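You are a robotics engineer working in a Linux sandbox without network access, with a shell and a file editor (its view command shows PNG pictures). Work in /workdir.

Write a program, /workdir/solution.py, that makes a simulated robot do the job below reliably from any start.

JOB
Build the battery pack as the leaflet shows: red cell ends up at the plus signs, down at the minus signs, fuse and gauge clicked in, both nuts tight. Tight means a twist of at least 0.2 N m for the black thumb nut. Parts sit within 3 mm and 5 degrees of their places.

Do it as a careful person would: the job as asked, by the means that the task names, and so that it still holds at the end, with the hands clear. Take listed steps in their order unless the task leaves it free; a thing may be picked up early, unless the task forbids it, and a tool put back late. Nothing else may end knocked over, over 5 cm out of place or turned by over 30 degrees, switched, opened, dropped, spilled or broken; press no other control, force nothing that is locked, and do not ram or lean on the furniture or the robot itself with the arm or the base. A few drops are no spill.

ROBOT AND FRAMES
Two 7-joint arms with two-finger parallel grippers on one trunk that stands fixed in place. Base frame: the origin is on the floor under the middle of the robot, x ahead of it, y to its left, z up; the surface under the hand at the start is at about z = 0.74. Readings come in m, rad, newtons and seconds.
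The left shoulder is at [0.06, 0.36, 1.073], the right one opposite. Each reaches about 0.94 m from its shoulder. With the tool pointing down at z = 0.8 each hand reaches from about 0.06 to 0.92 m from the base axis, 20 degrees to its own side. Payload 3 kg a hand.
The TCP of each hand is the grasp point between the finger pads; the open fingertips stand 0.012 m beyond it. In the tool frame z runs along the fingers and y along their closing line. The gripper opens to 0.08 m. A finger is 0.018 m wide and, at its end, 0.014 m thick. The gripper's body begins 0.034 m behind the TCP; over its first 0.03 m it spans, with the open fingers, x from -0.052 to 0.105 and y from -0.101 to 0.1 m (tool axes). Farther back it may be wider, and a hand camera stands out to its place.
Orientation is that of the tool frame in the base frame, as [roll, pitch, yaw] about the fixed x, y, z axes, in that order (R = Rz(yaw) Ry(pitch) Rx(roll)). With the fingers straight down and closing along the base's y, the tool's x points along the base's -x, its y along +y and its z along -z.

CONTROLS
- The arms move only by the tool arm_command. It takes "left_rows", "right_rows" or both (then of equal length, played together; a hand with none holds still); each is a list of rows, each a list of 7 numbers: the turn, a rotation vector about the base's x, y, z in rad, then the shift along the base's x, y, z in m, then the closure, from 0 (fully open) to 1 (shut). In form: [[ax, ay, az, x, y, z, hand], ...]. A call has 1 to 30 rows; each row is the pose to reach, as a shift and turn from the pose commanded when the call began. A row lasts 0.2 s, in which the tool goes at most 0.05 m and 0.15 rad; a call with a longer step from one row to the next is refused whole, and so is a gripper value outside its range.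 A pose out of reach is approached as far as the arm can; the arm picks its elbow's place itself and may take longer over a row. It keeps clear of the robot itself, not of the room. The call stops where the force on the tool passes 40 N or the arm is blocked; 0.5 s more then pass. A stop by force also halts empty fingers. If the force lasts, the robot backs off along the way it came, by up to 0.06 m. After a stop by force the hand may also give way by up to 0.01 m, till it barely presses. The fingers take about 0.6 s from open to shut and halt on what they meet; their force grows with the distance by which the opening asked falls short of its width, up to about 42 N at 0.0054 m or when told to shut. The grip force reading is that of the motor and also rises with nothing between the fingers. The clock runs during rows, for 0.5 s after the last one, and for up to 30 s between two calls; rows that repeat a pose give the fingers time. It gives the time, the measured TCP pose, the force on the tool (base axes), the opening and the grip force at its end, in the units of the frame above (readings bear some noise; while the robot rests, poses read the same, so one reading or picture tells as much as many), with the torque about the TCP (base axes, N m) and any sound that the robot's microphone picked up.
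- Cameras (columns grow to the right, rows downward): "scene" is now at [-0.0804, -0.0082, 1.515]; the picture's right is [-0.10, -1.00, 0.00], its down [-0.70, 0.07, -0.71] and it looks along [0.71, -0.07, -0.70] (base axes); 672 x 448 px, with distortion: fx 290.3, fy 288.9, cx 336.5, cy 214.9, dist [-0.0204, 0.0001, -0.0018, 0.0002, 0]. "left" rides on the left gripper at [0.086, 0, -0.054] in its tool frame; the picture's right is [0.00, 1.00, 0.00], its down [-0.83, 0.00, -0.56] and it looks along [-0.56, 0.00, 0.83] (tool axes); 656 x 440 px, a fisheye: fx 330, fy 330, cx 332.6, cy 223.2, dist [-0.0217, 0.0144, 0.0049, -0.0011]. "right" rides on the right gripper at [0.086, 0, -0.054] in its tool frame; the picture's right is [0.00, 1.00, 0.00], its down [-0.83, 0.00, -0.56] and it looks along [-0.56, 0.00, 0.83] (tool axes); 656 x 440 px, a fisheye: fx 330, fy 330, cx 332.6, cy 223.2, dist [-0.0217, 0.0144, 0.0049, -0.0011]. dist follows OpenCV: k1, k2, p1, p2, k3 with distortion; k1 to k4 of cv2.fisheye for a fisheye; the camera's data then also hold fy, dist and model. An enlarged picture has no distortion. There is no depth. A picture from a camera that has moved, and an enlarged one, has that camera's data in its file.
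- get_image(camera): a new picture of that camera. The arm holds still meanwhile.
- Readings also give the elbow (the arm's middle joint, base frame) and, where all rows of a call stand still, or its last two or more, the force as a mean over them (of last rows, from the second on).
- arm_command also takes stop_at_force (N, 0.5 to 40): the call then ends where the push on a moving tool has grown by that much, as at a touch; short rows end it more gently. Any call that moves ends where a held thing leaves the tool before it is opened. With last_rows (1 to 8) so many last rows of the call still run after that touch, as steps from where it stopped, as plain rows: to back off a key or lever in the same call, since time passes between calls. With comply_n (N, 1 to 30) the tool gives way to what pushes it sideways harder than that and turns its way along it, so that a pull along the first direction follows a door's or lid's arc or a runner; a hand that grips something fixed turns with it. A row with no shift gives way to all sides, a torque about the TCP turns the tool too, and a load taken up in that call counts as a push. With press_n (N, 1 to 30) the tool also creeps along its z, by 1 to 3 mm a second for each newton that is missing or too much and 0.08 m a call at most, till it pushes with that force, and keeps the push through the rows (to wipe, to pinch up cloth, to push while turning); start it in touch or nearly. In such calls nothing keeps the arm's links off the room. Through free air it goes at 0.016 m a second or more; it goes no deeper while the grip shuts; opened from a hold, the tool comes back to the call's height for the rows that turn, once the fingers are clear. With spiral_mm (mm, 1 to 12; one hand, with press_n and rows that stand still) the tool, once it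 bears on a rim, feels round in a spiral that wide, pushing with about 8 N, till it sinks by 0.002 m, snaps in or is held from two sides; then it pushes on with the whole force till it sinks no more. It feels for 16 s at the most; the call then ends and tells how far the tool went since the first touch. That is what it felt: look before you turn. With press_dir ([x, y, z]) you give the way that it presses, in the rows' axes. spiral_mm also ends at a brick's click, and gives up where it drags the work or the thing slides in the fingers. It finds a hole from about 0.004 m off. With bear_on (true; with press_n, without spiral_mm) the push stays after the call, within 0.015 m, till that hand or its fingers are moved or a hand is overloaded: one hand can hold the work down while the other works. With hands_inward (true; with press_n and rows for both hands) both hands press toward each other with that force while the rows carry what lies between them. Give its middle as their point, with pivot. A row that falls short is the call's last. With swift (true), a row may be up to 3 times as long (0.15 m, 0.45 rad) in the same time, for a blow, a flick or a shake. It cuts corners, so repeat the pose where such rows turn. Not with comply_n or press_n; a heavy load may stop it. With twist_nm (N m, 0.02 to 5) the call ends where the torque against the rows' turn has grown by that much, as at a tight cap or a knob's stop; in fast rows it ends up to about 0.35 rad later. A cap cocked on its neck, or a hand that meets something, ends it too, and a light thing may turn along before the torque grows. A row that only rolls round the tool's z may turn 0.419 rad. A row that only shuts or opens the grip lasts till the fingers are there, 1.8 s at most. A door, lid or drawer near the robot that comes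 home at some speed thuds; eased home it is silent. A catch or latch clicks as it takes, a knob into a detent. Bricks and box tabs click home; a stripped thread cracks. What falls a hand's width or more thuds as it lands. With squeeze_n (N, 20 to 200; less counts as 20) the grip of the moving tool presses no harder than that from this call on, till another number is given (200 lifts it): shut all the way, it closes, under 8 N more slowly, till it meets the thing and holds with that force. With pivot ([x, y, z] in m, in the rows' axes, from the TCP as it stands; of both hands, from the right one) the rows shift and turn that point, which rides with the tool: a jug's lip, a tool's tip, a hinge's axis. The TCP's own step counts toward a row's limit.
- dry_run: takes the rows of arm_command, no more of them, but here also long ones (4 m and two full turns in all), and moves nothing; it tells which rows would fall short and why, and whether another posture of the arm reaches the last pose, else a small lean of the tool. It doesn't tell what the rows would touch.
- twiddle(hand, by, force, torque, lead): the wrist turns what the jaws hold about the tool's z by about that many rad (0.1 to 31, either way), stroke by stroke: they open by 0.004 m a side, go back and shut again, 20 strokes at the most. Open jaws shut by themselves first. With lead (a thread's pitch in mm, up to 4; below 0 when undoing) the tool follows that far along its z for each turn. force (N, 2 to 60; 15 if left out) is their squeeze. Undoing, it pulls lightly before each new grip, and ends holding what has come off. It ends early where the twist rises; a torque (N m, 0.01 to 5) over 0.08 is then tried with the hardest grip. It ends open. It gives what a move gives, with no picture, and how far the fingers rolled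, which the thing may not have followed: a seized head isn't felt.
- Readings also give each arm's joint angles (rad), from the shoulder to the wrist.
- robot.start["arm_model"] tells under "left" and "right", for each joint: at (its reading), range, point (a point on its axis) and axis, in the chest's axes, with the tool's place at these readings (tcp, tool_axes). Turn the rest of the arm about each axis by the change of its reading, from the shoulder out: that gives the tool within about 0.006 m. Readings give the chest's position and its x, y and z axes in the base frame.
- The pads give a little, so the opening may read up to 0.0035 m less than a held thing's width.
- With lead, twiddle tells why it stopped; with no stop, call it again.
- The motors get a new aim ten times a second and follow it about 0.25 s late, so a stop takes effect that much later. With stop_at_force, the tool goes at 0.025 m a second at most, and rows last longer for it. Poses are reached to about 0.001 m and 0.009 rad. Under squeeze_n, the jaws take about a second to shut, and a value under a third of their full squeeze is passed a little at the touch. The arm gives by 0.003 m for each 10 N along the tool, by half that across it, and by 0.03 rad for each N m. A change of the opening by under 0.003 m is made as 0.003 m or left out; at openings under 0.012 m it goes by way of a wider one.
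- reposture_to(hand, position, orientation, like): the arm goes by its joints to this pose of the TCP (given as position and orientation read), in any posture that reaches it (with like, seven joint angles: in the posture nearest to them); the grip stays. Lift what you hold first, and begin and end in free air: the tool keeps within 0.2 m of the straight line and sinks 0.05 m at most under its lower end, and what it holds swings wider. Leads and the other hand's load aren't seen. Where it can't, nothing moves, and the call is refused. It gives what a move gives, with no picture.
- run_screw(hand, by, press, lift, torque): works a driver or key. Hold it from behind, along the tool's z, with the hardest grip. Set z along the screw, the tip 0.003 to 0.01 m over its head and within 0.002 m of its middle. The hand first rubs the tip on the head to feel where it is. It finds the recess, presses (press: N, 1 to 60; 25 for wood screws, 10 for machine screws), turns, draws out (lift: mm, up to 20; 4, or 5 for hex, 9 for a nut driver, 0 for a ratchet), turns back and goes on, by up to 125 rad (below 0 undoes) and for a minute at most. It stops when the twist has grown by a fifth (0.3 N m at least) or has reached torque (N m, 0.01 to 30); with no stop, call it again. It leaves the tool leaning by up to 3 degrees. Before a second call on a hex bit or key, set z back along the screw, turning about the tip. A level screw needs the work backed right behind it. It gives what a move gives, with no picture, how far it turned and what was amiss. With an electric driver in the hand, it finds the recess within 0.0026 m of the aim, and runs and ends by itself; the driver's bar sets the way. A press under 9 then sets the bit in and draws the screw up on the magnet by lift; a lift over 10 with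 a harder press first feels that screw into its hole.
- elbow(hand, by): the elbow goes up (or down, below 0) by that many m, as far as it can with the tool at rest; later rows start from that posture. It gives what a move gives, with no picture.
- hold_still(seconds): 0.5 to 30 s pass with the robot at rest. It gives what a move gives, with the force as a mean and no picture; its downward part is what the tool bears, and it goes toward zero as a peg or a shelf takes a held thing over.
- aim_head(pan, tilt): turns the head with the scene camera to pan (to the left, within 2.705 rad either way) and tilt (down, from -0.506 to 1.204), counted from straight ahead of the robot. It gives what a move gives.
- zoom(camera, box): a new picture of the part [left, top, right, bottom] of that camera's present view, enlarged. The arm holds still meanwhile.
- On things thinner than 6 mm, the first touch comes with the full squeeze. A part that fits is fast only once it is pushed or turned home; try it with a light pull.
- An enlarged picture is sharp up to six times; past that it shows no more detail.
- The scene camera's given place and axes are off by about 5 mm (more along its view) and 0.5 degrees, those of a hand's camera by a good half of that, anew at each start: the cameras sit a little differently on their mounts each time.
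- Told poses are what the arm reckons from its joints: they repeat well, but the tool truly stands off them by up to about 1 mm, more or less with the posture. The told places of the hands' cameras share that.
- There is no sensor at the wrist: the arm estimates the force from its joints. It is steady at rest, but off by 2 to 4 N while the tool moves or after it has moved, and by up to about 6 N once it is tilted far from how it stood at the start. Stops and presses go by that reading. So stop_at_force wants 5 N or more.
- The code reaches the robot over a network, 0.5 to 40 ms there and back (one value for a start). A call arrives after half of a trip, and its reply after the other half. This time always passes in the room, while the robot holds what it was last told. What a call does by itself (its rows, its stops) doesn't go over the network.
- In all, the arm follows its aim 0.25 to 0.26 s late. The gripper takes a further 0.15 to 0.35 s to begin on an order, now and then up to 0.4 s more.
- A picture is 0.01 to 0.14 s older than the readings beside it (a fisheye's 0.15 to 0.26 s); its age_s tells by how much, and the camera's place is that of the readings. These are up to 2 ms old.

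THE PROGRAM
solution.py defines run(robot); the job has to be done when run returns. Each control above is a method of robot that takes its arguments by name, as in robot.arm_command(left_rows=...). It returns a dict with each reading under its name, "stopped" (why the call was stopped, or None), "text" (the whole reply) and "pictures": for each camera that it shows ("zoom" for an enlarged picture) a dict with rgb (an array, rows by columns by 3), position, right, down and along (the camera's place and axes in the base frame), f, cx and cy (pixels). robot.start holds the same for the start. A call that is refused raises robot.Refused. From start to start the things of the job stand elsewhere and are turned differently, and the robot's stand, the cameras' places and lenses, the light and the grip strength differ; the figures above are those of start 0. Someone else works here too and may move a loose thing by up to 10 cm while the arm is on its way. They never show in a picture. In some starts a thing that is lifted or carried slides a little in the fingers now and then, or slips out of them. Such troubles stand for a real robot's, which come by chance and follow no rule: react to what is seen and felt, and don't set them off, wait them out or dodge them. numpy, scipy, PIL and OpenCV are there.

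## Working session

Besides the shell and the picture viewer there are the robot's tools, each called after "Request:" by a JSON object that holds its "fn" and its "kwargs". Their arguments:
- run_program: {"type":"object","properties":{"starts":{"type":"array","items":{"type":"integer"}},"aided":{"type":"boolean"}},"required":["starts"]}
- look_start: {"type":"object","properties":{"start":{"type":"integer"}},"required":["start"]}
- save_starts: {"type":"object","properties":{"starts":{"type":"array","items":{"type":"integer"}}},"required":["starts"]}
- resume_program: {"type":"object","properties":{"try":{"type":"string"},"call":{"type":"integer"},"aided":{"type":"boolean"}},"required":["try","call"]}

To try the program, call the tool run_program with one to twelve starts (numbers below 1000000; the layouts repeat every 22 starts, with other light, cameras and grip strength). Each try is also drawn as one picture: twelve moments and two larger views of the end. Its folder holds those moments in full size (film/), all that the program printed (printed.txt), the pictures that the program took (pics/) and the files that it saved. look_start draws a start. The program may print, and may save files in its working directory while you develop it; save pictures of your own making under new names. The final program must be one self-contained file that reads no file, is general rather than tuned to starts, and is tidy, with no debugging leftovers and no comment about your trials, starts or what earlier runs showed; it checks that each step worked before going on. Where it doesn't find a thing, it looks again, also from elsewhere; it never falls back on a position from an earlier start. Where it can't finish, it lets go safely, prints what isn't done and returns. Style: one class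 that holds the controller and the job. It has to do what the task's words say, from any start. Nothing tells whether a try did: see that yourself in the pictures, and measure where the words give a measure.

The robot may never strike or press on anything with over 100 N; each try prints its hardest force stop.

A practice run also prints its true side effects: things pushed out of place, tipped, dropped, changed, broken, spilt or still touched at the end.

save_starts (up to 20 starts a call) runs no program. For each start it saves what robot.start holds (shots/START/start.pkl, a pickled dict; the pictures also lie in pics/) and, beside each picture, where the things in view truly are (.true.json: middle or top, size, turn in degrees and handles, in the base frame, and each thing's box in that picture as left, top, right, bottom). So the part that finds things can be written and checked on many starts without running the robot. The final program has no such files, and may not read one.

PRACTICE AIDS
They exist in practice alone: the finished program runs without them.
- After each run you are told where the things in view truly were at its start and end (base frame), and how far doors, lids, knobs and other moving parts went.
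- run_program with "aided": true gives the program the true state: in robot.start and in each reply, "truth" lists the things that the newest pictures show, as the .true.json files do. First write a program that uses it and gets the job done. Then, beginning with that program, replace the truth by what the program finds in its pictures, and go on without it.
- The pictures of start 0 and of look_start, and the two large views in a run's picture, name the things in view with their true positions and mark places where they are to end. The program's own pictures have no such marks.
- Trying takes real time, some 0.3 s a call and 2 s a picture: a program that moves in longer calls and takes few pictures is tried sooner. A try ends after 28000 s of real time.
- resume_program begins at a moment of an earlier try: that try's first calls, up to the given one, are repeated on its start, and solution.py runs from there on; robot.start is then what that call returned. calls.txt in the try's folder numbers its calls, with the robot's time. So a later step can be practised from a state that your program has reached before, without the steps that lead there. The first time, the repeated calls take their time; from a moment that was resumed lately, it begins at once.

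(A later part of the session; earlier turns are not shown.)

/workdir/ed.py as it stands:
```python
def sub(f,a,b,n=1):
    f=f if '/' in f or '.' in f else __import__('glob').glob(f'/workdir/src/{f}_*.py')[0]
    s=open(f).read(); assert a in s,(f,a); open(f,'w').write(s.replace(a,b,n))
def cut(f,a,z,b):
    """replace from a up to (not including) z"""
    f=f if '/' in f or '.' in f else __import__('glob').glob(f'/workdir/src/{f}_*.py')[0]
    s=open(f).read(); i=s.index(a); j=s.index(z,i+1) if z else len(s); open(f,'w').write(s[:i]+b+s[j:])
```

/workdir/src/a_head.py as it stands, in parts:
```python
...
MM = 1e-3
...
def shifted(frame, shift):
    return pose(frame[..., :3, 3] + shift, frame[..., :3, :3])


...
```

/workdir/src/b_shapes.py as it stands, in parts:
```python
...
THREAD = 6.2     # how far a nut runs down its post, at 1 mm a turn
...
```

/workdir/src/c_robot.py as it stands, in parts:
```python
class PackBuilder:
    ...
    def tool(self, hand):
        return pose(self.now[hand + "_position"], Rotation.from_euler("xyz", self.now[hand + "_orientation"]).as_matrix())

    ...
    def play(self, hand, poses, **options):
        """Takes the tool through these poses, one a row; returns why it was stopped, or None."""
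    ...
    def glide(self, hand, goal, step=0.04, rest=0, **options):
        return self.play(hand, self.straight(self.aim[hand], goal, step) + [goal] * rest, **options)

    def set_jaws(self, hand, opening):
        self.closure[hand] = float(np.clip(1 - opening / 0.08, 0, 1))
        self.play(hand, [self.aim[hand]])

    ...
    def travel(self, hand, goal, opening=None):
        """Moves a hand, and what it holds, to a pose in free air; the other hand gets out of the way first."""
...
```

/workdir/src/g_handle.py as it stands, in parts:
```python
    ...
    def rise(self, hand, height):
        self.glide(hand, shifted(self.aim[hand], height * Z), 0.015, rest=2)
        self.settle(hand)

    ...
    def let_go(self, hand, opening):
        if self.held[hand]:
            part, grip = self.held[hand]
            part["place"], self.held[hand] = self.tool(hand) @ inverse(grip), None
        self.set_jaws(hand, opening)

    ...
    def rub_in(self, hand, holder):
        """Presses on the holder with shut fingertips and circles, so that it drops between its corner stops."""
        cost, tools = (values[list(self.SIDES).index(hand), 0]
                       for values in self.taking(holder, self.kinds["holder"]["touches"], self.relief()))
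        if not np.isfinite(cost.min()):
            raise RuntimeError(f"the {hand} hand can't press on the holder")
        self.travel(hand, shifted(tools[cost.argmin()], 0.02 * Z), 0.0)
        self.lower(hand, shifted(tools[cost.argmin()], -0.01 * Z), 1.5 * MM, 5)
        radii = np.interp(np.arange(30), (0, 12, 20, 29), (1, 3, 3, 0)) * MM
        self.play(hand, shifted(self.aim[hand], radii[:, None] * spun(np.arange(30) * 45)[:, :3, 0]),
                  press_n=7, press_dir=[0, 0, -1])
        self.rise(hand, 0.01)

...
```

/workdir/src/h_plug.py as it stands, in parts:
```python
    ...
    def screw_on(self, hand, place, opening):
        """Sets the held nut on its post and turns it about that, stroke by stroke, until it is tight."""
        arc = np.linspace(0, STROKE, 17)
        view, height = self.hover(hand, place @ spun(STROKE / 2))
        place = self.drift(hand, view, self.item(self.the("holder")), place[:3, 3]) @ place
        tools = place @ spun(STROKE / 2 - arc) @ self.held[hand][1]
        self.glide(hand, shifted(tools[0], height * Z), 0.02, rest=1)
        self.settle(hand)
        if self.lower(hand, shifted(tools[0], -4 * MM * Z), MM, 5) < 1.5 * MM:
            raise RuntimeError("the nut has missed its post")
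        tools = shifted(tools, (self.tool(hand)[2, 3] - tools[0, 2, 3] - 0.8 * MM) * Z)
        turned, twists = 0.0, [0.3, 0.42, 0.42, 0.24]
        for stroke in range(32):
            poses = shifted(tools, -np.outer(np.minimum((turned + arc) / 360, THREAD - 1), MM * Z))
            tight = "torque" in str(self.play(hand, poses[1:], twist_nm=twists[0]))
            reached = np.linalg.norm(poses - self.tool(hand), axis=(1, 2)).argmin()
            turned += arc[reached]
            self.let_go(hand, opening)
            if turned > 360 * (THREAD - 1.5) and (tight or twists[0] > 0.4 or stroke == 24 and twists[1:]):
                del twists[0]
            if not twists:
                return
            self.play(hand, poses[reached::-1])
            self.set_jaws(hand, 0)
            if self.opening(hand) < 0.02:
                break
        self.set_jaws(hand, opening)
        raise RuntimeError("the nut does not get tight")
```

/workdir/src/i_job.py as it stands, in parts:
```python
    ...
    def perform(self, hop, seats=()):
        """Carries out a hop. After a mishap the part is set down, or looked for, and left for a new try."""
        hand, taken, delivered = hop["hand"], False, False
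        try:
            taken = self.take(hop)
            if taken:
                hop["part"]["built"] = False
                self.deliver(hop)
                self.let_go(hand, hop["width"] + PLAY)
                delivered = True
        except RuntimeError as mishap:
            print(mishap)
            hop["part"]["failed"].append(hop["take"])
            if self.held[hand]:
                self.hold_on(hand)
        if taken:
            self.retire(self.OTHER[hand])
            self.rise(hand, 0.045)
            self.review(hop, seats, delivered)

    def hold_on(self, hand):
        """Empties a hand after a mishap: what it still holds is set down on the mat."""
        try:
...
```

Request:
{"fn": "run_program", "kwargs": {"starts": [0,1,2,3,4,5,6,7,8,9,10]}}

```text
start 0: the program ran to its end; ended at 1209 s after 632 calls; force stops 0; side effects: none; picture: runs/038_start0/film.png
truly, at the start (base frame, m): pack cell middle [0.616, 0.32, 0.78], turned -173.0 degrees; pack cell middle [0.65, 0.281, 0.78], turned -90.0 degrees; pack cell middle [0.65, 0.227, 0.78], turned -90.0 degrees; pack cell middle [0.627, 0.103, 0.78], turned -4.0 degrees; pack cell middle [0.712, 0.335, 0.78], turned -90.0 degrees; pack cell middle [0.754, 0.292, 0.78], turned -77.0 degrees; pack cell middle [0.737, 0.218, 0.78], turned 151.0 degrees; pack cell middle [0.712, 0.173, 0.78], turned -90.0 degrees; cell frame middle [0.836, 0.216, 0.758], turned 178.0 degrees; link plate middle [0.704, -0.047, 0.753], turned 2.0 degrees; link plate middle [0.882, 0.102, 0.753], turned -54.0 degrees; protection board middle [0.607, -0.315, 0.759], turned 58.0 degrees; pack hood middle [0.853, -0.362, 0.764], turned -92.0 degrees; pack fuse middle [0.705, -0.201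, 0.751], turned -122.0 degrees; gauge module middle [0.705, -0.426, 0.746], turned 9.0 degrees; black thumb nut middle [0.766, -0.279, 0.756], turned 34.0 degrees
truly, at the end (base frame, m): pack cell middle [0.787, 0.037, 0.786], turned 127.0 degrees; pack cell middle [0.787, 0.013, 0.786], turned -120.0 degrees; pack cell middle [0.787, -0.036, 0.786], turned -134.0 degrees; pack cell middle [0.763, -0.011, 0.786], turned -19.0 degrees; pack cell middle [0.763, -0.035, 0.786], turned -121.0 degrees; pack cell middle [0.787, -0.011, 0.786], turned -91.0 degrees; pack cell middle [0.763, 0.037, 0.786], turned 46.0 degrees; pack cell middle [0.763, 0.013, 0.786], turned -105.0 degrees; cell frame middle [0.775, 0.001, 0.818], turned 90.0 degrees; link plate middle [0.775, 0.025, 0.824], turned 0.0 degrees; link plate middle [0.776, -0.023, 0.824], turned 0.0 degrees; protection board middle [0.775, 0.001, 0.836], turned -90.0 degrees; pack hood middle [0.775, 0.001, 0.842], turned -90.0 degrees; pack fuse middle [0.765, 0.035, 0.842], turned 90.0 degrees; gauge module middle [0.765, -0.033, 0.842], turned -90.0 degrees; black thumb nut middle [0.775, 0.063, 0.866], turned 61.0 degrees
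[196] FORGET link [   0.4 -119.4    0. ] tilt 0.0 yaw 120.5
[199]   now link [  85.5 -133.3    0. ] tilt 0.0 yaw 116.1 missing []
[340] the gauge slipped out of the fingers
[348] FORGET gauge [-23.4 -19.7 125.3] tilt 1.2 yaw 9.8
[354]   now gauge [-136.   -76.9    6.5] tilt 90.0 yaw -136.1 missing []
[631] The pack is built.
[632] real 1452 sim 1209 calls 632

start 1: the program ran to its end; ended at 594 s after 256 calls; force stops 1, the hardest at 50 N; side effects: pack cradle on the floor; picture: runs/038_start1/film.png
truly, at the start (base frame, m): pack cell middle [0.603, 0.34, 0.78], turned 26.0 degrees; pack cell middle [0.65, 0.281, 0.78], turned -90.0 degrees; pack cell middle [0.65, 0.227, 0.78], turned -90.0 degrees; pack cell middle [0.61, 0.146, 0.78], turned -67.0 degrees; pack cell middle [0.712, 0.335, 0.78], turned -90.0 degrees; pack cell middle [0.739, 0.291, 0.78], turned 30.0 degrees; pack cell middle [0.712, 0.227, 0.78], turned -90.0 degrees; pack cell middle [0.712, 0.173, 0.78], turned -90.0 degrees; cell frame middle [0.837, 0.181, 0.758], turned 164.0 degrees; link plate middle [0.858, -0.021, 0.753], turned 37.0 degrees; link plate middle [0.683, -0.104, 0.753], turned 75.0 degrees; protection board middle [0.624, -0.332, 0.755], turned 21.0 degrees; pack hood middle [0.828, -0.235, 0.764], turned -90.0 degrees; pack fuse middle [0.854, -0.125, 0.751], turned -153.0 degrees; gauge module middle [0.891, -0.267, 0.754], turned 102.0 degrees; black thumb nut middle [0.738, -0.296, 0.756], turned -90.0 degrees
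truly, at the end (base frame, m): pack cell middle [0.603, 0.34, 0.78], turned 26.0 degrees; pack cell middle [0.65, 0.281, 0.78], turned -90.0 degrees; pack cell middle [0.65, 0.227, 0.78], turned -90.0 degrees; pack cell middle [0.61, 0.146, 0.78], turned -67.0 degrees; pack cell middle [0.712, 0.335, 0.78], turned -90.0 degrees; pack cell middle [0.739, 0.291, 0.78], turned 30.0 degrees; pack cell middle [0.712, 0.227, 0.78], turned -90.0 degrees; pack cell middle [0.712, 0.173, 0.78], turned -90.0 degrees; cell frame middle [0.837, 0.181, 0.758], turned 164.0 degrees; link plate middle [0.647, -0.04, 0.753], turned 30.0 degrees; link plate middle [0.683, -0.104, 0.753], turned 75.0 degrees; protection board middle [0.624, -0.332, 0.755], turned 21.0 degrees; pack hood middle [0.828, -0.235, 0.764], turned -90.0 degrees; pack fuse middle [0.854, -0.125, 0.751], turned -153.0 degrees; gauge module middle [0.891, -0.267, 0.754], turned 102.0 degrees; black thumb nut middle [0.738, -0.296, 0.756], turned -90.0 degrees
[88] the left hand was stopped on its way: stopped in row 14 (left hand): the force on the tool passed its limit at 50 N (the readings are from after the stop); the commanded pose is now the measured one
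[95] FORGET holder [-0.2 -0.8 -0.6] tilt 0.3 yaw -0.3
[255]   now gauge [266.9 113.4   6.5] tilt 90.0 yaw -168.1 missing ['holder']
[255] Stopped: there is no way to fit the holder. Not done: holder, cells with the red end up, cells with the red end down, frame, link plates, board, fuse, gauge, hood, thumb nuts.
[256] real 681 sim 594 calls 256

start 2: the program ran to its end; ended at 1280 s after 681 calls; force stops 0; side effects: none; picture: runs/038_start2/film.png
truly, at the start (base frame, m): pack cell middle [0.566, 0.337, 0.78], turned -169.0 degrees; pack cell middle [0.6, 0.281, 0.78], turned -90.0 degrees; pack cell middle [0.6, 0.227, 0.78], turned -90.0 degrees; pack cell middle [0.546, 0.16, 0.78], turned 123.0 degrees; pack cell middle [0.662, 0.335, 0.78], turned -90.0 degrees; pack cell middle [0.692, 0.266, 0.78], turned -157.0 degrees; pack cell middle [0.662, 0.227, 0.78], turned -90.0 degrees; pack cell middle [0.662, 0.173, 0.78], turned -90.0 degrees; cell frame middle [0.777, 0.221, 0.758], turned -76.0 degrees; link plate middle [0.612, 0.086, 0.753], turned 83.0 degrees; link plate middle [0.549, -0.088, 0.753], turned -93.0 degrees; protection board middle [0.567, -0.337, 0.755], turned -56.0 degrees; pack hood middle [0.82, -0.349, 0.764], turned 136.0 degrees; pack fuse middle [0.711, -0.201, 0.751], turned 52.0 degrees; gauge module middle [0.699, -0.398, 0.75], turned -127.0 degrees; black thumb nut middle [0.688, -0.296, 0.756], turned -90.0 degrees
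truly, at the end (base frame, m): pack cell middle [0.713, -0.012, 0.786], turned 162.0 degrees; pack cell middle [0.737, 0.012, 0.786], turned -104.0 degrees; pack cell middle [0.713, -0.036, 0.786], turned -53.0 degrees; pack cell middle [0.713, 0.035, 0.786], turned 124.0 degrees; pack cell middle [0.713, 0.012, 0.786], turned -120.0 degrees; pack cell middle [0.737, 0.036, 0.786], turned 159.0 degrees; pack cell middle [0.737, -0.012, 0.786], turned -104.0 degrees; pack cell middle [0.738, -0.036, 0.786], turned -105.0 degrees; cell frame middle [0.726, -0.001, 0.818], turned -90.0 degrees; link plate middle [0.726, 0.023, 0.824], turned 1.0 degrees; link plate middle [0.726, -0.025, 0.824], turned -90.0 degrees; protection board middle [0.726, -0.001, 0.836], turned -90.0 degrees; pack hood middle [0.725, -0.001, 0.842], turned -90.0 degrees; pack fuse middle [0.716, 0.034, 0.842], turned 90.0 degrees; gauge module middle [0.715, -0.035, 0.842], turned -90.0 degrees; black thumb nut middle [0.725, 0.062, 0.866], turned -11.0 degrees
[135] the cell slipped out of the fingers
[143] FORGET cell [-99.5 -43.4 148. ] tilt 0.1 yaw -8.9
[149]   now cell [-143.1 -126.1    9.2] tilt 90.0 yaw 22.4 missing []
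[273] the board slipped out of the fingers
[281] FORGET board [ 313.9 -151.9   78.3] tilt 0.3 yaw 32.1
[283]   now board [ 332.7 -155.7    0. ] tilt 0.0 yaw 32.4 missing []
[680] The pack is built.
[681] real 1505 sim 1280 calls 681

start 3: the program ran to its end; ended at 218 s after 110 calls; force stops 0; side effects: none; picture: runs/038_start3/film.png
truly, at the start (base frame, m): pack cell middle [0.522, 0.277, 0.78], turned -146.0 degrees; pack cell middle [0.55, 0.181, 0.78], turned -90.0 degrees; pack cell middle [0.55, 0.127, 0.78], turned -90.0 degrees; pack cell middle [0.516, 0.003, 0.78], turned 99.0 degrees; pack cell middle [0.612, 0.235, 0.78], turned -90.0 degrees; pack cell middle [0.612, 0.181, 0.78], turned -90.0 degrees; pack cell middle [0.647, 0.151, 0.78], turned -114.0 degrees; pack cell middle [0.612, 0.073, 0.78], turned -90.0 degrees; cell frame middle [0.786, 0.169, 0.758], turned -175.0 degrees; link plate middle [0.685, 0.064, 0.753], turned 125.0 degrees; link plate middle [0.541, -0.22, 0.753], turned 106.0 degrees; protection board middle [0.544, -0.401, 0.762], turned 81.0 degrees; pack hood middle [0.728, -0.335, 0.764], turned -90.0 degrees; pack fuse middle [0.6, -0.287, 0.751], turned -169.0 degrees; gauge module middle [0.603, -0.48, 0.754], turned -76.0 degrees; black thumb nut middle [0.72, -0.441, 0.756], turned -146.0 degrees
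truly, at the end (base frame, m): pack cell middle [0.687, -0.064, 0.786], turned 154.0 degrees; pack cell middle [0.55, 0.181, 0.78], turned -90.0 degrees; pack cell middle [0.55, 0.127, 0.78], turned -90.0 degrees; pack cell middle [0.549, 0.008, 0.757], turned 97.0 degrees; pack cell middle [0.612, 0.235, 0.78], turned -90.0 degrees; pack cell middle [0.687, -0.111, 0.786], turned -120.0 degrees; pack cell middle [0.663, -0.112, 0.786], turned -144.0 degrees; pack cell middle [0.612, 0.073, 0.78], turned -90.0 degrees; cell frame middle [0.786, 0.169, 0.758], turned -175.0 degrees; link plate middle [0.685, 0.064, 0.753], turned 125.0 degrees; link plate middle [0.541, -0.22, 0.753], turned 106.0 degrees; protection board middle [0.544, -0.401, 0.762], turned 81.0 degrees; pack hood middle [0.728, -0.335, 0.764], turned -90.0 degrees; pack fuse middle [0.6, -0.287, 0.751], turned -169.0 degrees; gauge module middle [0.603, -0.48, 0.754], turned -76.0 degrees; black thumb nut middle [0.72, -0.441, 0.756], turned -146.0 degrees
[81] the cell slipped out of the fingers
[89] FORGET cell [ -84.  -118.8  109.4] tilt 0.2 yaw 94.1
[96]   now cell [-108.  -126.2    9.2] tilt 90.0 yaw -172.7 missing []
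[109] Stopped: there is no way to fit the cells with the red end up. Not done: cells with the red end up, cells with the red end down, frame, link plates, board, fuse, gauge, hood, thumb nuts.
[110] real 348 sim 218 calls 110

start 4: the program ran to its end; ended at 544 s after 280 calls; force stops 3, the hardest at 48 N; side effects: none; picture: runs/038_start4/film.png
truly, at the start (base frame, m): pack cell middle [0.663, 0.242, 0.78], turned -137.0 degrees; pack cell middle [0.7, 0.181, 0.78], turned -90.0 degrees; pack cell middle [0.7, 0.127, 0.78], turned -90.0 degrees; pack cell middle [0.655, 0.046, 0.78], turned -78.0 degrees; pack cell middle [0.762, 0.235, 0.78], turned -90.0 degrees; pack cell middle [0.789, 0.185, 0.78], turned -86.0 degrees; pack cell middle [0.796, 0.148, 0.78], turned 97.0 degrees; pack cell middle [0.762, 0.073, 0.78], turned -90.0 degrees; cell frame middle [0.884, 0.157, 0.758], turned -120.0 degrees; link plate middle [0.73, 0.003, 0.753], turned -139.0 degrees; link plate middle [0.908, -0.114, 0.753], turned -23.0 degrees; protection board middle [0.68, -0.326, 0.763], turned -61.0 degrees; pack hood middle [0.922, -0.368, 0.764], turned -6.0 degrees; pack fuse middle [0.822, -0.313, 0.751], turned 72.0 degrees; gauge module middle [0.746, -0.485, 0.754], turned 158.0 degrees; black thumb nut middle [0.843, -0.442, 0.756], turned 25.0 degrees
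truly, at the end (base frame, m): pack cell middle [0.663, 0.242, 0.78], turned -137.0 degrees; pack cell middle [0.7, 0.181, 0.78], turned -90.0 degrees; pack cell middle [0.7, 0.127, 0.78], turned -90.0 degrees; pack cell middle [0.655, 0.046, 0.78], turned -78.0 degrees; pack cell middle [0.762, 0.235, 0.78], turned -90.0 degrees; pack cell middle [0.789, 0.185, 0.78], turned -86.0 degrees; pack cell middle [0.796, 0.148, 0.78], turned 97.0 degrees; pack cell middle [0.762, 0.073, 0.78], turned -90.0 degrees; cell frame middle [0.884, 0.157, 0.758], turned -120.0 degrees; link plate middle [0.728, 0.005, 0.753], turned -137.0 degrees; link plate middle [0.755, -0.161, 0.753], turned 91.0 degrees; protection board middle [0.68, -0.326, 0.763], turned -61.0 degrees; pack hood middle [0.922, -0.368, 0.764], turned -6.0 degrees; pack fuse middle [0.822, -0.312, 0.751], turned 72.0 degrees; gauge module middle [0.746, -0.485, 0.754], turned 158.0 degrees; black thumb nut middle [0.843, -0.442, 0.756], turned 25.0 degrees
[85] FORGET holder [  40.6 -149.9    0. ] tilt 0.0 yaw 0.2
[87]   now holder [  24.6 -142.7    0. ] tilt 0.0 yaw -27.0 missing []
[143] the right hand was stopped on its way: stopped in row 14 (right hand): the force on the tool passed its limit at 45 N (the readings are from after the stop); the commanded pose is now the measured one
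[149] FORGET holder [-0.8  1.1  2.5] tilt 0.4 yaw -0.0
[151]   now holder [-33.7 -46.9   3.9] tilt 3.6 yaw 47.0 missing []
[163] the right hand was stopped on its way: stopped in row 12 (right hand): the force on the tool passed its limit at 40 N (the readings are from after the stop); the commanded pose is now the measured one
[169] FORGET holder [ 0.  -0.4  3.1] tilt 0.3 yaw 0.0
[171]   now holder [-36.4 -43.3   2.4] tilt 4.1 yaw 38.1 missing []
[183] the right hand was stopped on its way: stopped in row 14 (right hand): the force on the tool passed its limit at 48 N (the readings are from after the stop); the commanded pose is now the measured one
[189] FORGET holder [ 0.5  0.1 -0.6] tilt 0.1 yaw 0.0
[191]   now holder [-33.8 -45.9   1.9] tilt 4.1 yaw 40.1 missing []
[279] Stopped: too many tries at the holder. Not done: holder, cells with the red end up, cells with the red end down, frame, link plates, board, fuse, gauge, hood, thumb nuts.
[280] real 696 sim 543 calls 280

start 5: the program ran to its end; ended at 1169 s after 616 calls; force stops 0; side effects: none; picture: runs/038_start5/film.png
truly, at the start (base frame, m): pack cell middle [0.602, 0.25, 0.78], turned 42.0 degrees; pack cell middle [0.65, 0.181, 0.78], turned -90.0 degrees; pack cell middle [0.65, 0.127, 0.78], turned -90.0 degrees; pack cell middle [0.664, 0.015, 0.78], turned 12.0 degrees; pack cell middle [0.712, 0.235, 0.78], turned -90.0 degrees; pack cell middle [0.712, 0.181, 0.78], turned -90.0 degrees; pack cell middle [0.751, 0.162, 0.78], turned 103.0 degrees; pack cell middle [0.712, 0.073, 0.78], turned -90.0 degrees; cell frame middle [0.847, 0.137, 0.758], turned -52.0 degrees; link plate middle [0.642, -0.119, 0.753], turned -19.0 degrees; link plate middle [0.847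, -0.161, 0.753], turned -1.0 degrees; protection board middle [0.673, -0.388, 0.763], turned 104.0 degrees; pack hood middle [0.806, -0.416, 0.764], turned -98.0 degrees; pack fuse middle [0.737, -0.225, 0.751], turned 109.0 degrees; gauge module middle [0.707, -0.494, 0.752], turned 42.0 degrees; black thumb nut middle [0.885, -0.378, 0.756], turned 133.0 degrees
truly, at the end (base frame, m): pack cell middle [0.764, -0.063, 0.786], turned 29.0 degrees; pack cell middle [0.787, -0.135, 0.786], turned 134.0 degrees; pack cell middle [0.788, -0.087, 0.786], turned -120.0 degrees; pack cell middle [0.787, -0.111, 0.786], turned -10.0 degrees; pack cell middle [0.764, -0.135, 0.786], turned -121.0 degrees; pack cell middle [0.764, -0.111, 0.786], turned -135.0 degrees; pack cell middle [0.787, -0.063, 0.786], turned 162.0 degrees; pack cell middle [0.764, -0.087, 0.786], turned -105.0 degrees; cell frame middle [0.776, -0.098, 0.818], turned 90.0 degrees; link plate middle [0.776, -0.122, 0.824], turned 91.0 degrees; link plate middle [0.776, -0.074, 0.824], turned -90.0 degrees; protection board middle [0.776, -0.098, 0.836], turned -90.0 degrees; pack hood middle [0.776, -0.099, 0.842], turned -90.0 degrees; pack fuse middle [0.766, -0.064, 0.842], turned 90.0 degrees; gauge module middle [0.765, -0.132, 0.842], turned -90.0 degrees; black thumb nut middle [0.775, -0.037, 0.866], turned -133.0 degrees
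[518] FORGET nut [278.  110.5   0. ] tilt 0.0 yaw 106.5
[520]   now nut [278.1 111.    0. ] tilt 0.0 yaw 106.3 missing []
[522] FORGET nut [278.1 111.    0. ] tilt 0.0 yaw 106.3
[524]   now nut [278.1 110.9   0. ] tilt 0.0 yaw 106.0 missing []
[615] The pack is built.
[616] real 1396 sim 1169 calls 616

start 6: the program ran to its end; ended at 1111 s after 577 calls; force stops 0; side effects: none; picture: runs/038_start6/film.png
truly, at the start (base frame, m): pack cell middle [0.642, 0.262, 0.78], turned -113.0 degrees; pack cell middle [0.65, 0.181, 0.78], turned -90.0 degrees; pack cell middle [0.65, 0.127, 0.78], turned -90.0 degrees; pack cell middle [0.612, 0.092, 0.78], turned 149.0 degrees; pack cell middle [0.712, 0.235, 0.78], turned -90.0 degrees; pack cell middle [0.712, 0.181, 0.78], turned -90.0 degrees; pack cell middle [0.753, 0.123, 0.78], turned 77.0 degrees; pack cell middle [0.712, 0.073, 0.78], turned -90.0 degrees; cell frame middle [0.846, 0.069, 0.758], turned 74.0 degrees; link plate middle [0.67, -0.093, 0.753], turned 119.0 degrees; link plate middle [0.626, 0.002, 0.753], turned -55.0 degrees; protection board middle [0.616, -0.413, 0.76], turned 87.0 degrees; pack hood middle [0.828, -0.335, 0.764], turned -90.0 degrees; pack fuse middle [0.707, -0.227, 0.751], turned 86.0 degrees; gauge module middle [0.871, -0.446, 0.754], turned -117.0 degrees; black thumb nut middle [0.738, -0.396, 0.756], turned -90.0 degrees
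truly, at the end (base frame, m): pack cell middle [0.788, -0.063, 0.786], turned -56.0 degrees; pack cell middle [0.764, -0.135, 0.786], turned 180.0 degrees; pack cell middle [0.788, -0.087, 0.786], turned -121.0 degrees; pack cell middle [0.788, -0.111, 0.786], turned 120.0 degrees; pack cell middle [0.788, -0.135, 0.786], turned -4.0 degrees; pack cell middle [0.764, -0.111, 0.786], turned -135.0 degrees; pack cell middle [0.764, -0.063, 0.786], turned 79.0 degrees; pack cell middle [0.764, -0.087, 0.786], turned -104.0 degrees; cell frame middle [0.776, -0.099, 0.818], turned 90.0 degrees; link plate middle [0.776, -0.123, 0.824], turned -180.0 degrees; link plate middle [0.776, -0.075, 0.824], turned 0.0 degrees; protection board middle [0.776, -0.099, 0.836], turned -90.0 degrees; pack hood middle [0.776, -0.099, 0.842], turned -90.0 degrees; pack fuse middle [0.766, -0.065, 0.842], turned 90.0 degrees; gauge module middle [0.765, -0.133, 0.842], turned -90.0 degrees; black thumb nut middle [0.776, -0.161, 0.866], turned -44.0 degrees
[576] The pack is built.
[577] real 1422 sim 1110 calls 577

start 7: the program ran to its end; ended at 1160 s after 595 calls; force stops 0; side effects: none; picture: runs/038_start7/film.png
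truly, at the start (base frame, m): pack cell middle [0.51, 0.219, 0.78], turned -70.0 degrees; pack cell middle [0.55, 0.131, 0.78], turned -90.0 degrees; pack cell middle [0.55, 0.077, 0.78], turned -90.0 degrees; pack cell middle [0.52, 0.019, 0.78], turned 129.0 degrees; pack cell middle [0.612, 0.185, 0.78], turned -90.0 degrees; pack cell middle [0.652, 0.103, 0.78], turned -179.0 degrees; pack cell middle [0.64, 0.057, 0.78], turned -162.0 degrees; pack cell middle [0.612, 0.023, 0.78], turned -90.0 degrees; cell frame middle [0.765, 0.117, 0.758], turned -100.0 degrees; link plate middle [0.76, -0.212, 0.753], turned 46.0 degrees; link plate middle [0.595, -0.245, 0.753], turned -175.0 degrees; protection board middle [0.535, -0.374, 0.755], turned -26.0 degrees; pack hood middle [0.807, -0.417, 0.764], turned -175.0 degrees; pack fuse middle [0.709, -0.37, 0.751], turned -56.0 degrees; gauge module middle [0.623, -0.584, 0.746], turned 54.0 degrees; black thumb nut middle [0.644, -0.483, 0.756], turned 82.0 degrees
truly, at the end (base frame, m): pack cell middle [0.688, -0.113, 0.786], turned -10.0 degrees; pack cell middle [0.687, -0.185, 0.786], turned -105.0 degrees; pack cell middle [0.663, -0.185, 0.786], turned -60.0 degrees; pack cell middle [0.688, -0.162, 0.786], turned 100.0 degrees; pack cell middle [0.687, -0.138, 0.786], turned -121.0 degrees; pack cell middle [0.664, -0.114, 0.786], turned -165.0 degrees; pack cell middle [0.663, -0.161, 0.786], turned -177.0 degrees; pack cell middle [0.664, -0.137, 0.786], turned -104.0 degrees; cell frame middle [0.676, -0.149, 0.818], turned -90.0 degrees; link plate middle [0.676, -0.125, 0.824], turned 0.0 degrees; link plate middle [0.676, -0.173, 0.824], turned -90.0 degrees; protection board middle [0.676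, -0.149, 0.836], turned -90.0 degrees; pack hood middle [0.676, -0.149, 0.842], turned -90.0 degrees; pack fuse middle [0.666, -0.114, 0.842], turned 90.0 degrees; gauge module middle [0.665, -0.183, 0.842], turned -90.0 degrees; black thumb nut middle [0.675, -0.211, 0.866], turned 147.0 degrees
[155] FORGET frame [-266.6   90.2    0. ] tilt 0.1 yaw 170.1
[157]   now frame [-264.9   10.5    0. ] tilt 0.1 yaw 167.8 missing []
[166] the frame slipped out of the fingers
[175] FORGET frame [-234.3    4.    88.9] tilt 0.1 yaw 169.5
[177]   now frame [-264.   11.    0.] tilt 0.1 yaw 167.2 missing []
[185] the frame slipped out of the fingers
[194] FORGET frame [-263.3   11.8   75.1] tilt 0.0 yaw 167.2
[196]   now frame [-264.    13.2    0. ] tilt 0.1 yaw 168.3 missing []
[594] The pack is built.
[595] real 1430 sim 1160 calls 595

start 8: the program ran to its end; ended at 1167 s after 596 calls; force stops 0; side effects: none; picture: runs/038_start8/film.png
truly, at the start (base frame, m): pack cell middle [0.488, 0.271, 0.78], turned 107.0 degrees; pack cell middle [0.55, 0.231, 0.78], turned -90.0 degrees; pack cell middle [0.55, 0.177, 0.78], turned -90.0 degrees; pack cell middle [0.566, 0.097, 0.78], turned 4.0 degrees; pack cell middle [0.612, 0.285, 0.78], turned -90.0 degrees; pack cell middle [0.612, 0.231, 0.78], turned -90.0 degrees; pack cell middle [0.637, 0.164, 0.78], turned 173.0 degrees; pack cell middle [0.612, 0.123, 0.78], turned -90.0 degrees; cell frame middle [0.708, 0.204, 0.758], turned -90.0 degrees; link plate middle [0.585, 0.033, 0.753], turned -42.0 degrees; link plate middle [0.756, 0.071, 0.753], turned -91.0 degrees; protection board middle [0.532, -0.405, 0.758], turned 68.0 degrees; pack hood middle [0.728, -0.285, 0.764], turned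 -90.0 degrees; pack fuse middle [0.65, -0.25, 0.751], turned 49.0 degrees; gauge module middle [0.702, -0.393, 0.754], turned 70.0 degrees; black thumb nut middle [0.627, -0.329, 0.756], turned 28.0 degrees
truly, at the end (base frame, m): pack cell middle [0.664, -0.014, 0.786], turned 107.0 degrees; pack cell middle [0.687, -0.037, 0.786], turned -106.0 degrees; pack cell middle [0.663, -0.086, 0.786], turned -60.0 degrees; pack cell middle [0.688, -0.061, 0.786], turned 3.0 degrees; pack cell middle [0.687, -0.085, 0.786], turned -105.0 degrees; pack cell middle [0.688, -0.013, 0.786], turned -136.0 degrees; pack cell middle [0.664, -0.062, 0.786], turned 158.0 degrees; pack cell middle [0.663, -0.038, 0.786], turned -105.0 degrees; cell frame middle [0.676, -0.049, 0.818], turned -90.0 degrees; link plate middle [0.676, -0.025, 0.824], turned 89.0 degrees; link plate middle [0.676, -0.073, 0.824], turned -90.0 degrees; protection board middle [0.676, -0.049, 0.836], turned -90.0 degrees; pack hood middle [0.676, -0.049, 0.842], turned -90.0 degrees; pack fuse middle [0.666, -0.015, 0.842], turned 90.0 degrees; gauge module middle [0.665, -0.083, 0.842], turned -90.0 degrees; black thumb nut middle [0.675, -0.111, 0.866], turned 45.0 degrees
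[490] FORGET nut [395.   53.2  -7.9] tilt 0.1 yaw 99.7
[496]   now nut [393.5  52.2  -6. ] tilt 8.5 yaw 102.8 missing []
[595] The pack is built.
[596] real 1422 sim 1166 calls 596

start 9: the program ran to its end; ended at 1348 s after 757 calls; force stops 0; side effects: none; picture: runs/038_start9/film.png
truly, at the start (base frame, m): pack cell middle [0.543, 0.335, 0.78], turned 180.0 degrees; pack cell middle [0.6, 0.281, 0.78], turned -90.0 degrees; pack cell middle [0.6, 0.227, 0.78], turned -90.0 degrees; pack cell middle [0.599, 0.136, 0.78], turned -152.0 degrees; pack cell middle [0.662, 0.335, 0.78], turned -90.0 degrees; pack cell middle [0.662, 0.281, 0.78], turned -90.0 degrees; pack cell middle [0.662, 0.227, 0.78], turned -90.0 degrees; pack cell middle [0.662, 0.173, 0.78], turned -90.0 degrees; cell frame middle [0.765, 0.196, 0.758], turned 47.0 degrees; link plate middle [0.825, 0.083, 0.753], turned 170.0 degrees; link plate middle [0.589, 0.041, 0.753], turned 61.0 degrees; protection board middle [0.801, -0.379, 0.755], turned 166.0 degrees; pack hood middle [0.575, -0.364, 0.764], turned 75.0 degrees; pack fuse middle [0.691, -0.139, 0.751], turned 114.0 degrees; gauge module middle [0.874, -0.245, 0.751], turned 170.0 degrees; black thumb nut middle [0.698, -0.275, 0.756], turned -14.0 degrees
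truly, at the end (base frame, m): pack cell middle [0.714, 0.037, 0.786], turned 56.0 degrees; pack cell middle [0.714, -0.035, 0.786], turned -60.0 degrees; pack cell middle [0.714, 0.013, 0.786], turned -106.0 degrees; pack cell middle [0.714, -0.011, 0.786], turned -169.0 degrees; pack cell middle [0.738, -0.036, 0.786], turned -120.0 degrees; pack cell middle [0.738, 0.036, 0.786], turned -150.0 degrees; pack cell middle [0.738, -0.012, 0.786], turned -105.0 degrees; pack cell middle [0.738, 0.012, 0.786], turned -106.0 degrees; cell frame middle [0.726, 0.001, 0.818], turned 90.0 degrees; link plate middle [0.726, 0.025, 0.824], turned -90.0 degrees; link plate middle [0.726, -0.023, 0.824], turned 0.0 degrees; protection board middle [0.726, 0.001, 0.836], turned -90.0 degrees; pack hood middle [0.726, 0.001, 0.842], turned -90.0 degrees; pack fuse middle [0.716, 0.035, 0.842], turned 90.0 degrees; gauge module middle [0.714, -0.033, 0.843], turned -90.0 degrees; black thumb nut middle [0.726, 0.062, 0.866], turned 5.0 degrees
[213] the fuse slipped out of the fingers
[223] FORGET fuse [-107.9 -149.    78.4] tilt 89.5 yaw 148.9
[229]   now fuse [ -83.8 -123.     2.7] tilt 90.0 yaw 169.7 missing []
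[317] the fuse does not go into the stand
[318] PARK
[332] FORGET fuse [-110.  -149.9    7. ] tilt 2.8 yaw 30.1
[338]   now fuse [-113.6 -142.6    2.6] tilt 90.0 yaw -146.4 missing []
[756] The pack is built.
[757] real 1638 sim 1348 calls 757

start 10: the program ran to its end; ended at 454 s after 249 calls; force stops 0; side effects: pack fuse is still touched; picture: runs/038_start10/film.png
truly, at the start (base frame, m): pack cell middle [0.617, 0.419, 0.78], turned 73.0 degrees; pack cell middle [0.65, 0.331, 0.78], turned -90.0 degrees; pack cell middle [0.65, 0.277, 0.78], turned -90.0 degrees; pack cell middle [0.658, 0.15, 0.78], turned -128.0 degrees; pack cell middle [0.712, 0.385, 0.78], turned -90.0 degrees; pack cell middle [0.712, 0.331, 0.78], turned -90.0 degrees; pack cell middle [0.739, 0.287, 0.78], turned -152.0 degrees; pack cell middle [0.712, 0.223, 0.78], turned -90.0 degrees; cell frame middle [0.806, 0.326, 0.758], turned 95.0 degrees; link plate middle [0.689, 0.048, 0.753], turned -142.0 degrees; link plate middle [0.6, 0.027, 0.753], turned 171.0 degrees; protection board middle [0.655, -0.185, 0.763], turned -90.0 degrees; pack hood middle [0.862, -0.261, 0.764], turned 66.0 degrees; pack fuse middle [0.822, -0.123, 0.751], turned 8.0 degrees; gauge module middle [0.743, -0.348, 0.75], turned 119.0 degrees; black thumb nut middle [0.738, -0.246, 0.756], turned -90.0 degrees
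truly, at the end (base frame, m): pack cell middle [0.787, 0.086, 0.786], turned -17.0 degrees; pack cell middle [0.763, 0.015, 0.786], turned -75.0 degrees; pack cell middle [0.787, 0.014, 0.786], turned -148.0 degrees; pack cell middle [0.763, 0.087, 0.786], turned 127.0 degrees; pack cell middle [0.763, 0.062, 0.786], turned -120.0 degrees; pack cell middle [0.763, 0.038, 0.786], turned -120.0 degrees; pack cell middle [0.787, 0.039, 0.786], turned 178.0 degrees; pack cell middle [0.787, 0.062, 0.786], turned -91.0 degrees; cell frame middle [0.775, 0.051, 0.818], turned 90.0 degrees; link plate middle [0.775, 0.027, 0.824], turned 90.0 degrees; link plate middle [0.775, 0.074, 0.824], turned -180.0 degrees; protection board middle [0.775, 0.05, 0.836], turned -90.0 degrees; pack hood middle [0.862, -0.261, 0.764], turned 66.0 degrees; pack fuse middle [0.497, -0.28, 0.951], turned -69.0 degrees; gauge module middle [0.743, -0.348, 0.75], turned 119.0 degrees; black thumb nut middle [0.738, -0.246, 0.756], turned -90.0 degrees
[225] FORGET fuse [ 109.7 -129.6    2.4] tilt 89.9 yaw 59.8
[231]   now fuse [ 113.4 -132.4    2.7] tilt 90.0 yaw -120.9 missing []
[232] the right hand was stopped on its way: stopped in row 12 (right hand): the arm was blocked; the commanded pose is now the measured one
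[233] the right hand was stopped on its way: stopped in row 3 (right hand): the arm was blocked; the commanded pose is now the measured one
[243] the right hand was stopped on its way: stopped in row 10 (right hand): the arm was blocked; the commanded pose is now the measured one
[244] PARK
[246] Stopped: the right hand was stopped on its way: stopped in row 3 (right hand): the arm was blocked; the commanded pose is now the measured one. Not done: fuse, gauge, hood, thumb nuts.
[247] PARK
[249] The right hand could not be cleared: the right hand was stopped on its way: stopped in row 3 (right hand): the arm was blocked; the commanded pose is now the measured one.
[249] real 568 sim 454 calls 249
```

```bash
cd /workdir && cp -r src bak/src_038 && for s in 0 2 5 6 7 8 9; do echo "== $s"; grep -E "strokes" runs/038_start$s/log.txt | sed -E 's/\([-0-9]+,[-0-9]+\)//g' | cut -c1-260; grep -E "feed ->" runs/038_start$s/log.txt | awk '{printf "%s ", $NF}'; grep -E "heard" runs/038_start$s/log.txt | sed -E "s/.*'heard': //" | tr '\n' ' ' | cut -c1-200; echo; done; ls runs/038_start0
```

```text
== 0
[525 965s]   strokes 0.03 0.07 0.10 0.13 0.16 0.10 0.00 0.06 0.20 -0.01 0.02 0.10 0.03 0.10 0.01 -0.02 0.08 0.20 -0.04!12 -0.27!10 -0.09!6 -0.18!6
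[628 1203s]   strokes -0.18 -0.22 -0.15 -0.12 -0.24 -0.08 -0.27 -0.16 -0.16 -0.14 -0.13 -0.28 -0.11 -0.17 -0.15 -0.09 -0.13 -0.15 0.07 -0.13!7 -0.07!10 0.22 0.02!7
True True True 'snap'} 'thud'} 'snap'} 

== 2
[578 1043s]   strokes 0.05 -0.08 -0.03 -0.04 0.05 -0.07 0.01 -0.09 -0.06 -0.01 0.04 -0.09 -0.06 -0.09 -0.09 -0.05 0.04 -0.02 -0.03!6 -0.19!25 -0.28!12 0.00!7
[677 1273s]   strokes -0.02 0.01 0.07 0.05 -0.04 -0.04 0.05 0.03 -0.04 -0.06 0.19 0.06 0.01 0.04 0.03 0.08 -0.01 0.15 -0.14!15 -0.13!9 -0.16!8 -0.25!7
False False True True True 'snap'} 'snap'} 

== 5
[513 938s]   strokes -0.06 0.00 -0.08 -0.07 -0.16 -0.08 -0.06 0.03 0.10 -0.01 -0.09 -0.07 -0.03 -0.08 -0.08 -0.11 0.06 0.14 -0.19!4 -0.17!111 0.00!2 -0.07!7
[612 1163s]   strokes 0.20!24 -0.05 -0.07 -0.13 -0.12 -0.14 -0.14 -0.09 -0.03 0.07 -0.11 -0.02 -0.12 -0.03 -0.09 0.04!13 0.00 -0.21 0.02 0.11!68
True True True 'snap'} 'snap'} 

== 6
[474 878s]   strokes -0.05 -0.03 -0.17 -0.17 -0.02 0.10 0.01 -0.03!103 -0.10 0.07 0.02 -0.05!37 -0.24 -0.09 0.04 -0.02 0.04 0.08!76 0.09 -0.14!8 -0.09!7
[573 1104s]   strokes -0.04 0.02 0.07 -0.16 -0.03 -0.16 0.17!113 -0.19!8 -0.21 -0.08 -0.18 -0.10 -0.07 -0.03 -0.20 -0.05 -0.18 -0.08 -0.12!63 -0.37!73 -0.17!3 -0.19!5
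True True True 'snap'} 'snap'} 

== 7
[492 916s]   strokes 0.18 0.11 0.21 0.18 0.10 0.21 0.07 0.07 -0.02 0.20 0.17 0.17 0.09 0.16 0.08 0.08 0.05 0.23!104 0.10!24 0.21!6 0.07!5
[591 1154s]   strokes 0.10 0.21 0.05 0.12 0.07 0.17 0.08 0.13 0.11 0.20 0.13 0.10 0.06 0.19 0.01 0.17 0.14 0.25 -0.06!19 0.07!31 0.37 -0.03!5
True True True 'snap'} 'snap'} 

== 8
[484 911s]   strokes 0.18 0.10 -0.02 0.06 0.15 0.03 0.05 0.13 0.05 0.07 0.10 0.08 0.10 0.04 0.02 0.07 -0.06 0.18 -0.06!24 0.14!107 0.05!61 0.03!7
[592 1159s]   strokes 0.12 0.08 0.09 0.07 0.10 0.09 -0.06 0.08 0.09 0.09 0.01 0.15 0.15 -0.02 -0.03 0.18 -0.01 0.11 -0.04!33 -0.04!36 0.04!12 0.06!7
True True True 'snap'} 'snap'} 

== 9
[654 1107s]   strokes -0.04 0.03 -0.13 -0.18 -0.07 -0.15 -0.06 -0.02 -0.11 -0.12 -0.07 -0.10 -0.10 -0.23 -0.11 -0.17 -0.12 0.01 -0.27!18 -0.31!1 -0.27!1 -0.36!6
[753 1341s]   strokes -0.15 -0.11 -0.19 -0.18 -0.16 -0.11 -0.26 -0.08 -0.18 -0.17 -0.21 -0.22 0.01 -0.10 -0.13 -0.25 -0.21 0.00 -0.30!10 -0.47!10 -0.33!6 -0.36!7
False False False False False False False True True True 'thud'} 'snap'} 'snap'} 

calls.txt
dump.pkl
film
film.png
log.txt
pics
printed.txt
solution.py
state100.pkl
state113.pkl
state126.pkl
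state139.pkl
state152.pkl
state165.pkl
state180.pkl
state193.pkl
state199.pkl
state213.pkl
state226.pkl
state261.pkl
state304.pkl
state317.pkl
state333.pkl
state354.pkl
state372.pkl
state413.pkl
state427.pkl
state47.pkl
state528.pkl
state60.pkl
state632.pkl
state74.pkl
state87.pkl
```

View /workdir/runs/038_start0/film.png

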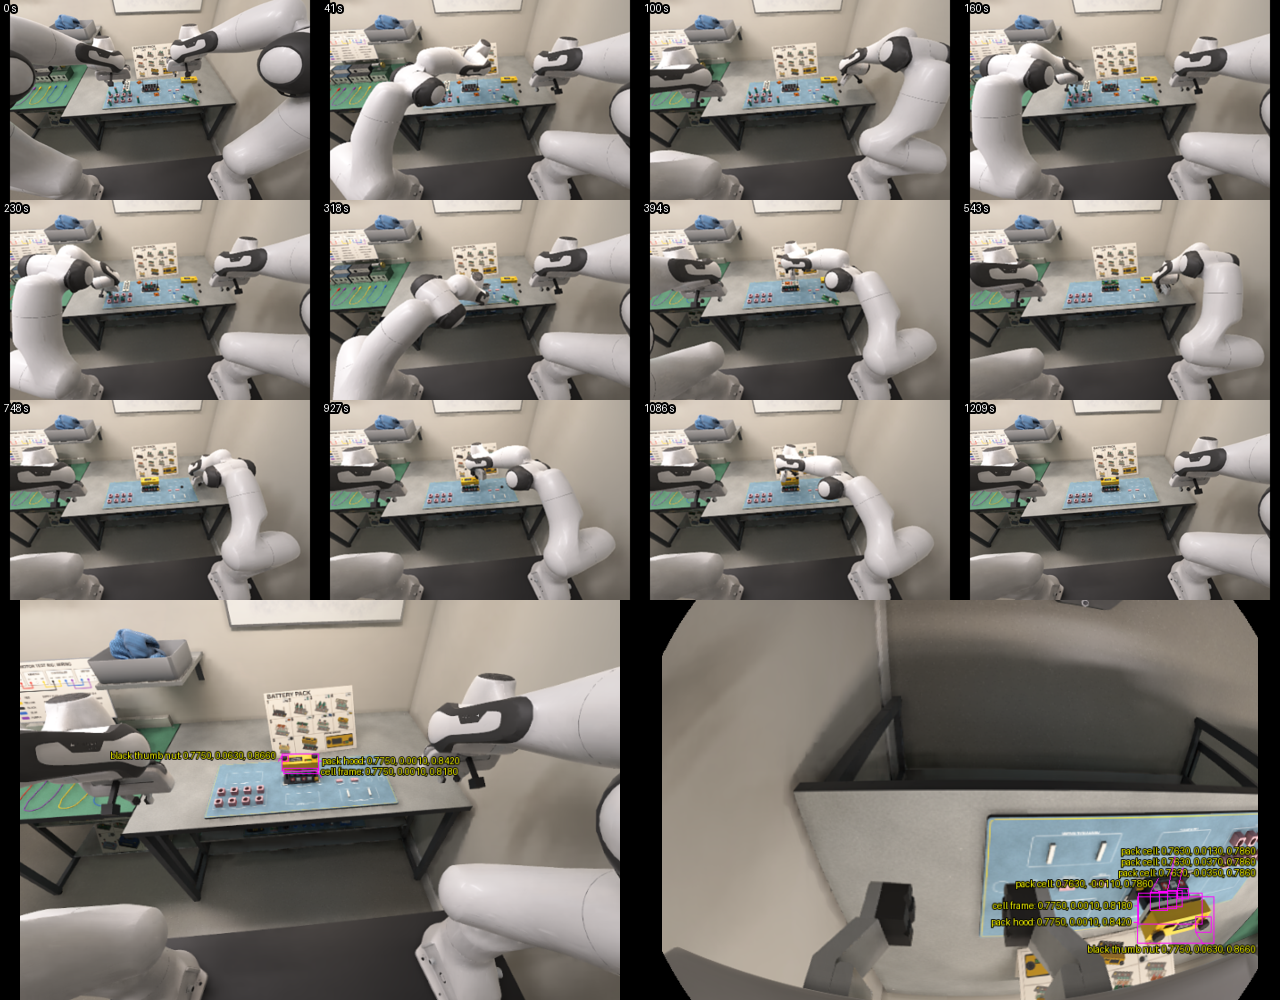

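```bash
cd /workdir && python - <<'E'
from ed import *
cut('h','        turned, twists = 0.0','            self.play(hand, poses[reached::-1])','''        turned, tight = 0.0, 0
        for stroke in range(34):
            poses = shifted(tools, -np.outer(np.minimum((turned + arc) / 360, THREAD - 1), MM * Z))
            stop = self.play(hand, poses[1:], twist_nm=0.3 if stroke < 26 else 0.23)
            reached = np.linalg.norm(poses - self.tool(hand), axis=(1, 2)).argmin()
            turned += arc[reached]
            self.let_go(hand, opening)
            tight = tight + 1 if "torque" in str(stop) and arc[reached] < 40 and turned > 360 * (THREAD - 1) else 0
            if tight == 3:
                return
''')
sub('g','''        self.travel(hand, shifted(tools[cost.argmin()], 0.02 * Z), 0.0)
''','''        self.rise(hand, 0.045)
        self.travel(hand, shifted(tools[cost.argmin()], 0.07 * Z))
        self.set_jaws(hand, 0)
        self.glide(hand, shifted(tools[cost.argmin()], 0.01 * Z), stop_at_force=7)
''')
E
grep -n "HOP fuse" runs/038_start9/log.txt runs/038_start2/log.txt | cut -c1-170; sed -n '/^\[245 /,/^\[31[0-9] /p' runs/038_start9/log.txt | grep -v "fit " | cut -c1-330 | head -40
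```

```text
runs/038_start9/log.txt:148:[205 376s] HOP fuse right stage rough cost 10.82 lean 22 22 from [140.1 -36.9   2.6] tilt 90.0 yaw 24.0 real 513
runs/038_start9/log.txt:165:[229 419s] HOP fuse left stage  cost 9.37 lean 0 0 from [ -83.8 -123.     2.7] tilt 90.0 yaw 169.7 real 552
runs/038_start9/log.txt:176:[243 440s] HOP fuse right nest  cost 6.36 lean 50 37 from [ -59.7 -109.7    2.6] tilt 90.0 yaw 119.6 real 571
runs/038_start9/log.txt:458:[338 571s] HOP fuse right stage  cost 9.37 lean 0 0 from [-113.6 -142.6    2.6] tilt 90.0 yaw -146.4 real 707
runs/038_start9/log.txt:470:[355 601s] HOP fuse right nest  cost 6.36 lean 50 37 from [ -60.5 -110.3    2.6] tilt 90.0 yaw -59.8 real 727
runs/038_start9/log.txt:739:[433 689s] HOP fuse right goal  cost 0.00 lean 0 0 from [164.5 -37.2   8.4] tilt 0.4 yaw -1.5 real 822
runs/038_start2/log.txt:235:[296 558s] HOP fuse right stage rough cost 10.79 lean 30 30 from [199.1 -17.    2.7] tilt 90.0 yaw 142.8 real 659
runs/038_start2/log.txt:246:[311 583s] HOP fuse right nest  cost 6.36 lean 50 37 from [ -61.4 -110.6    2.7] tilt 90.0 yaw -59.9 real 676
runs/038_start2/log.txt:451:[375 658s] HOP fuse right goal  cost 0.00 lean 1 0 from [164.4 -36.7   8.9] tilt 0.7 yaw -0.4 real 750
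```

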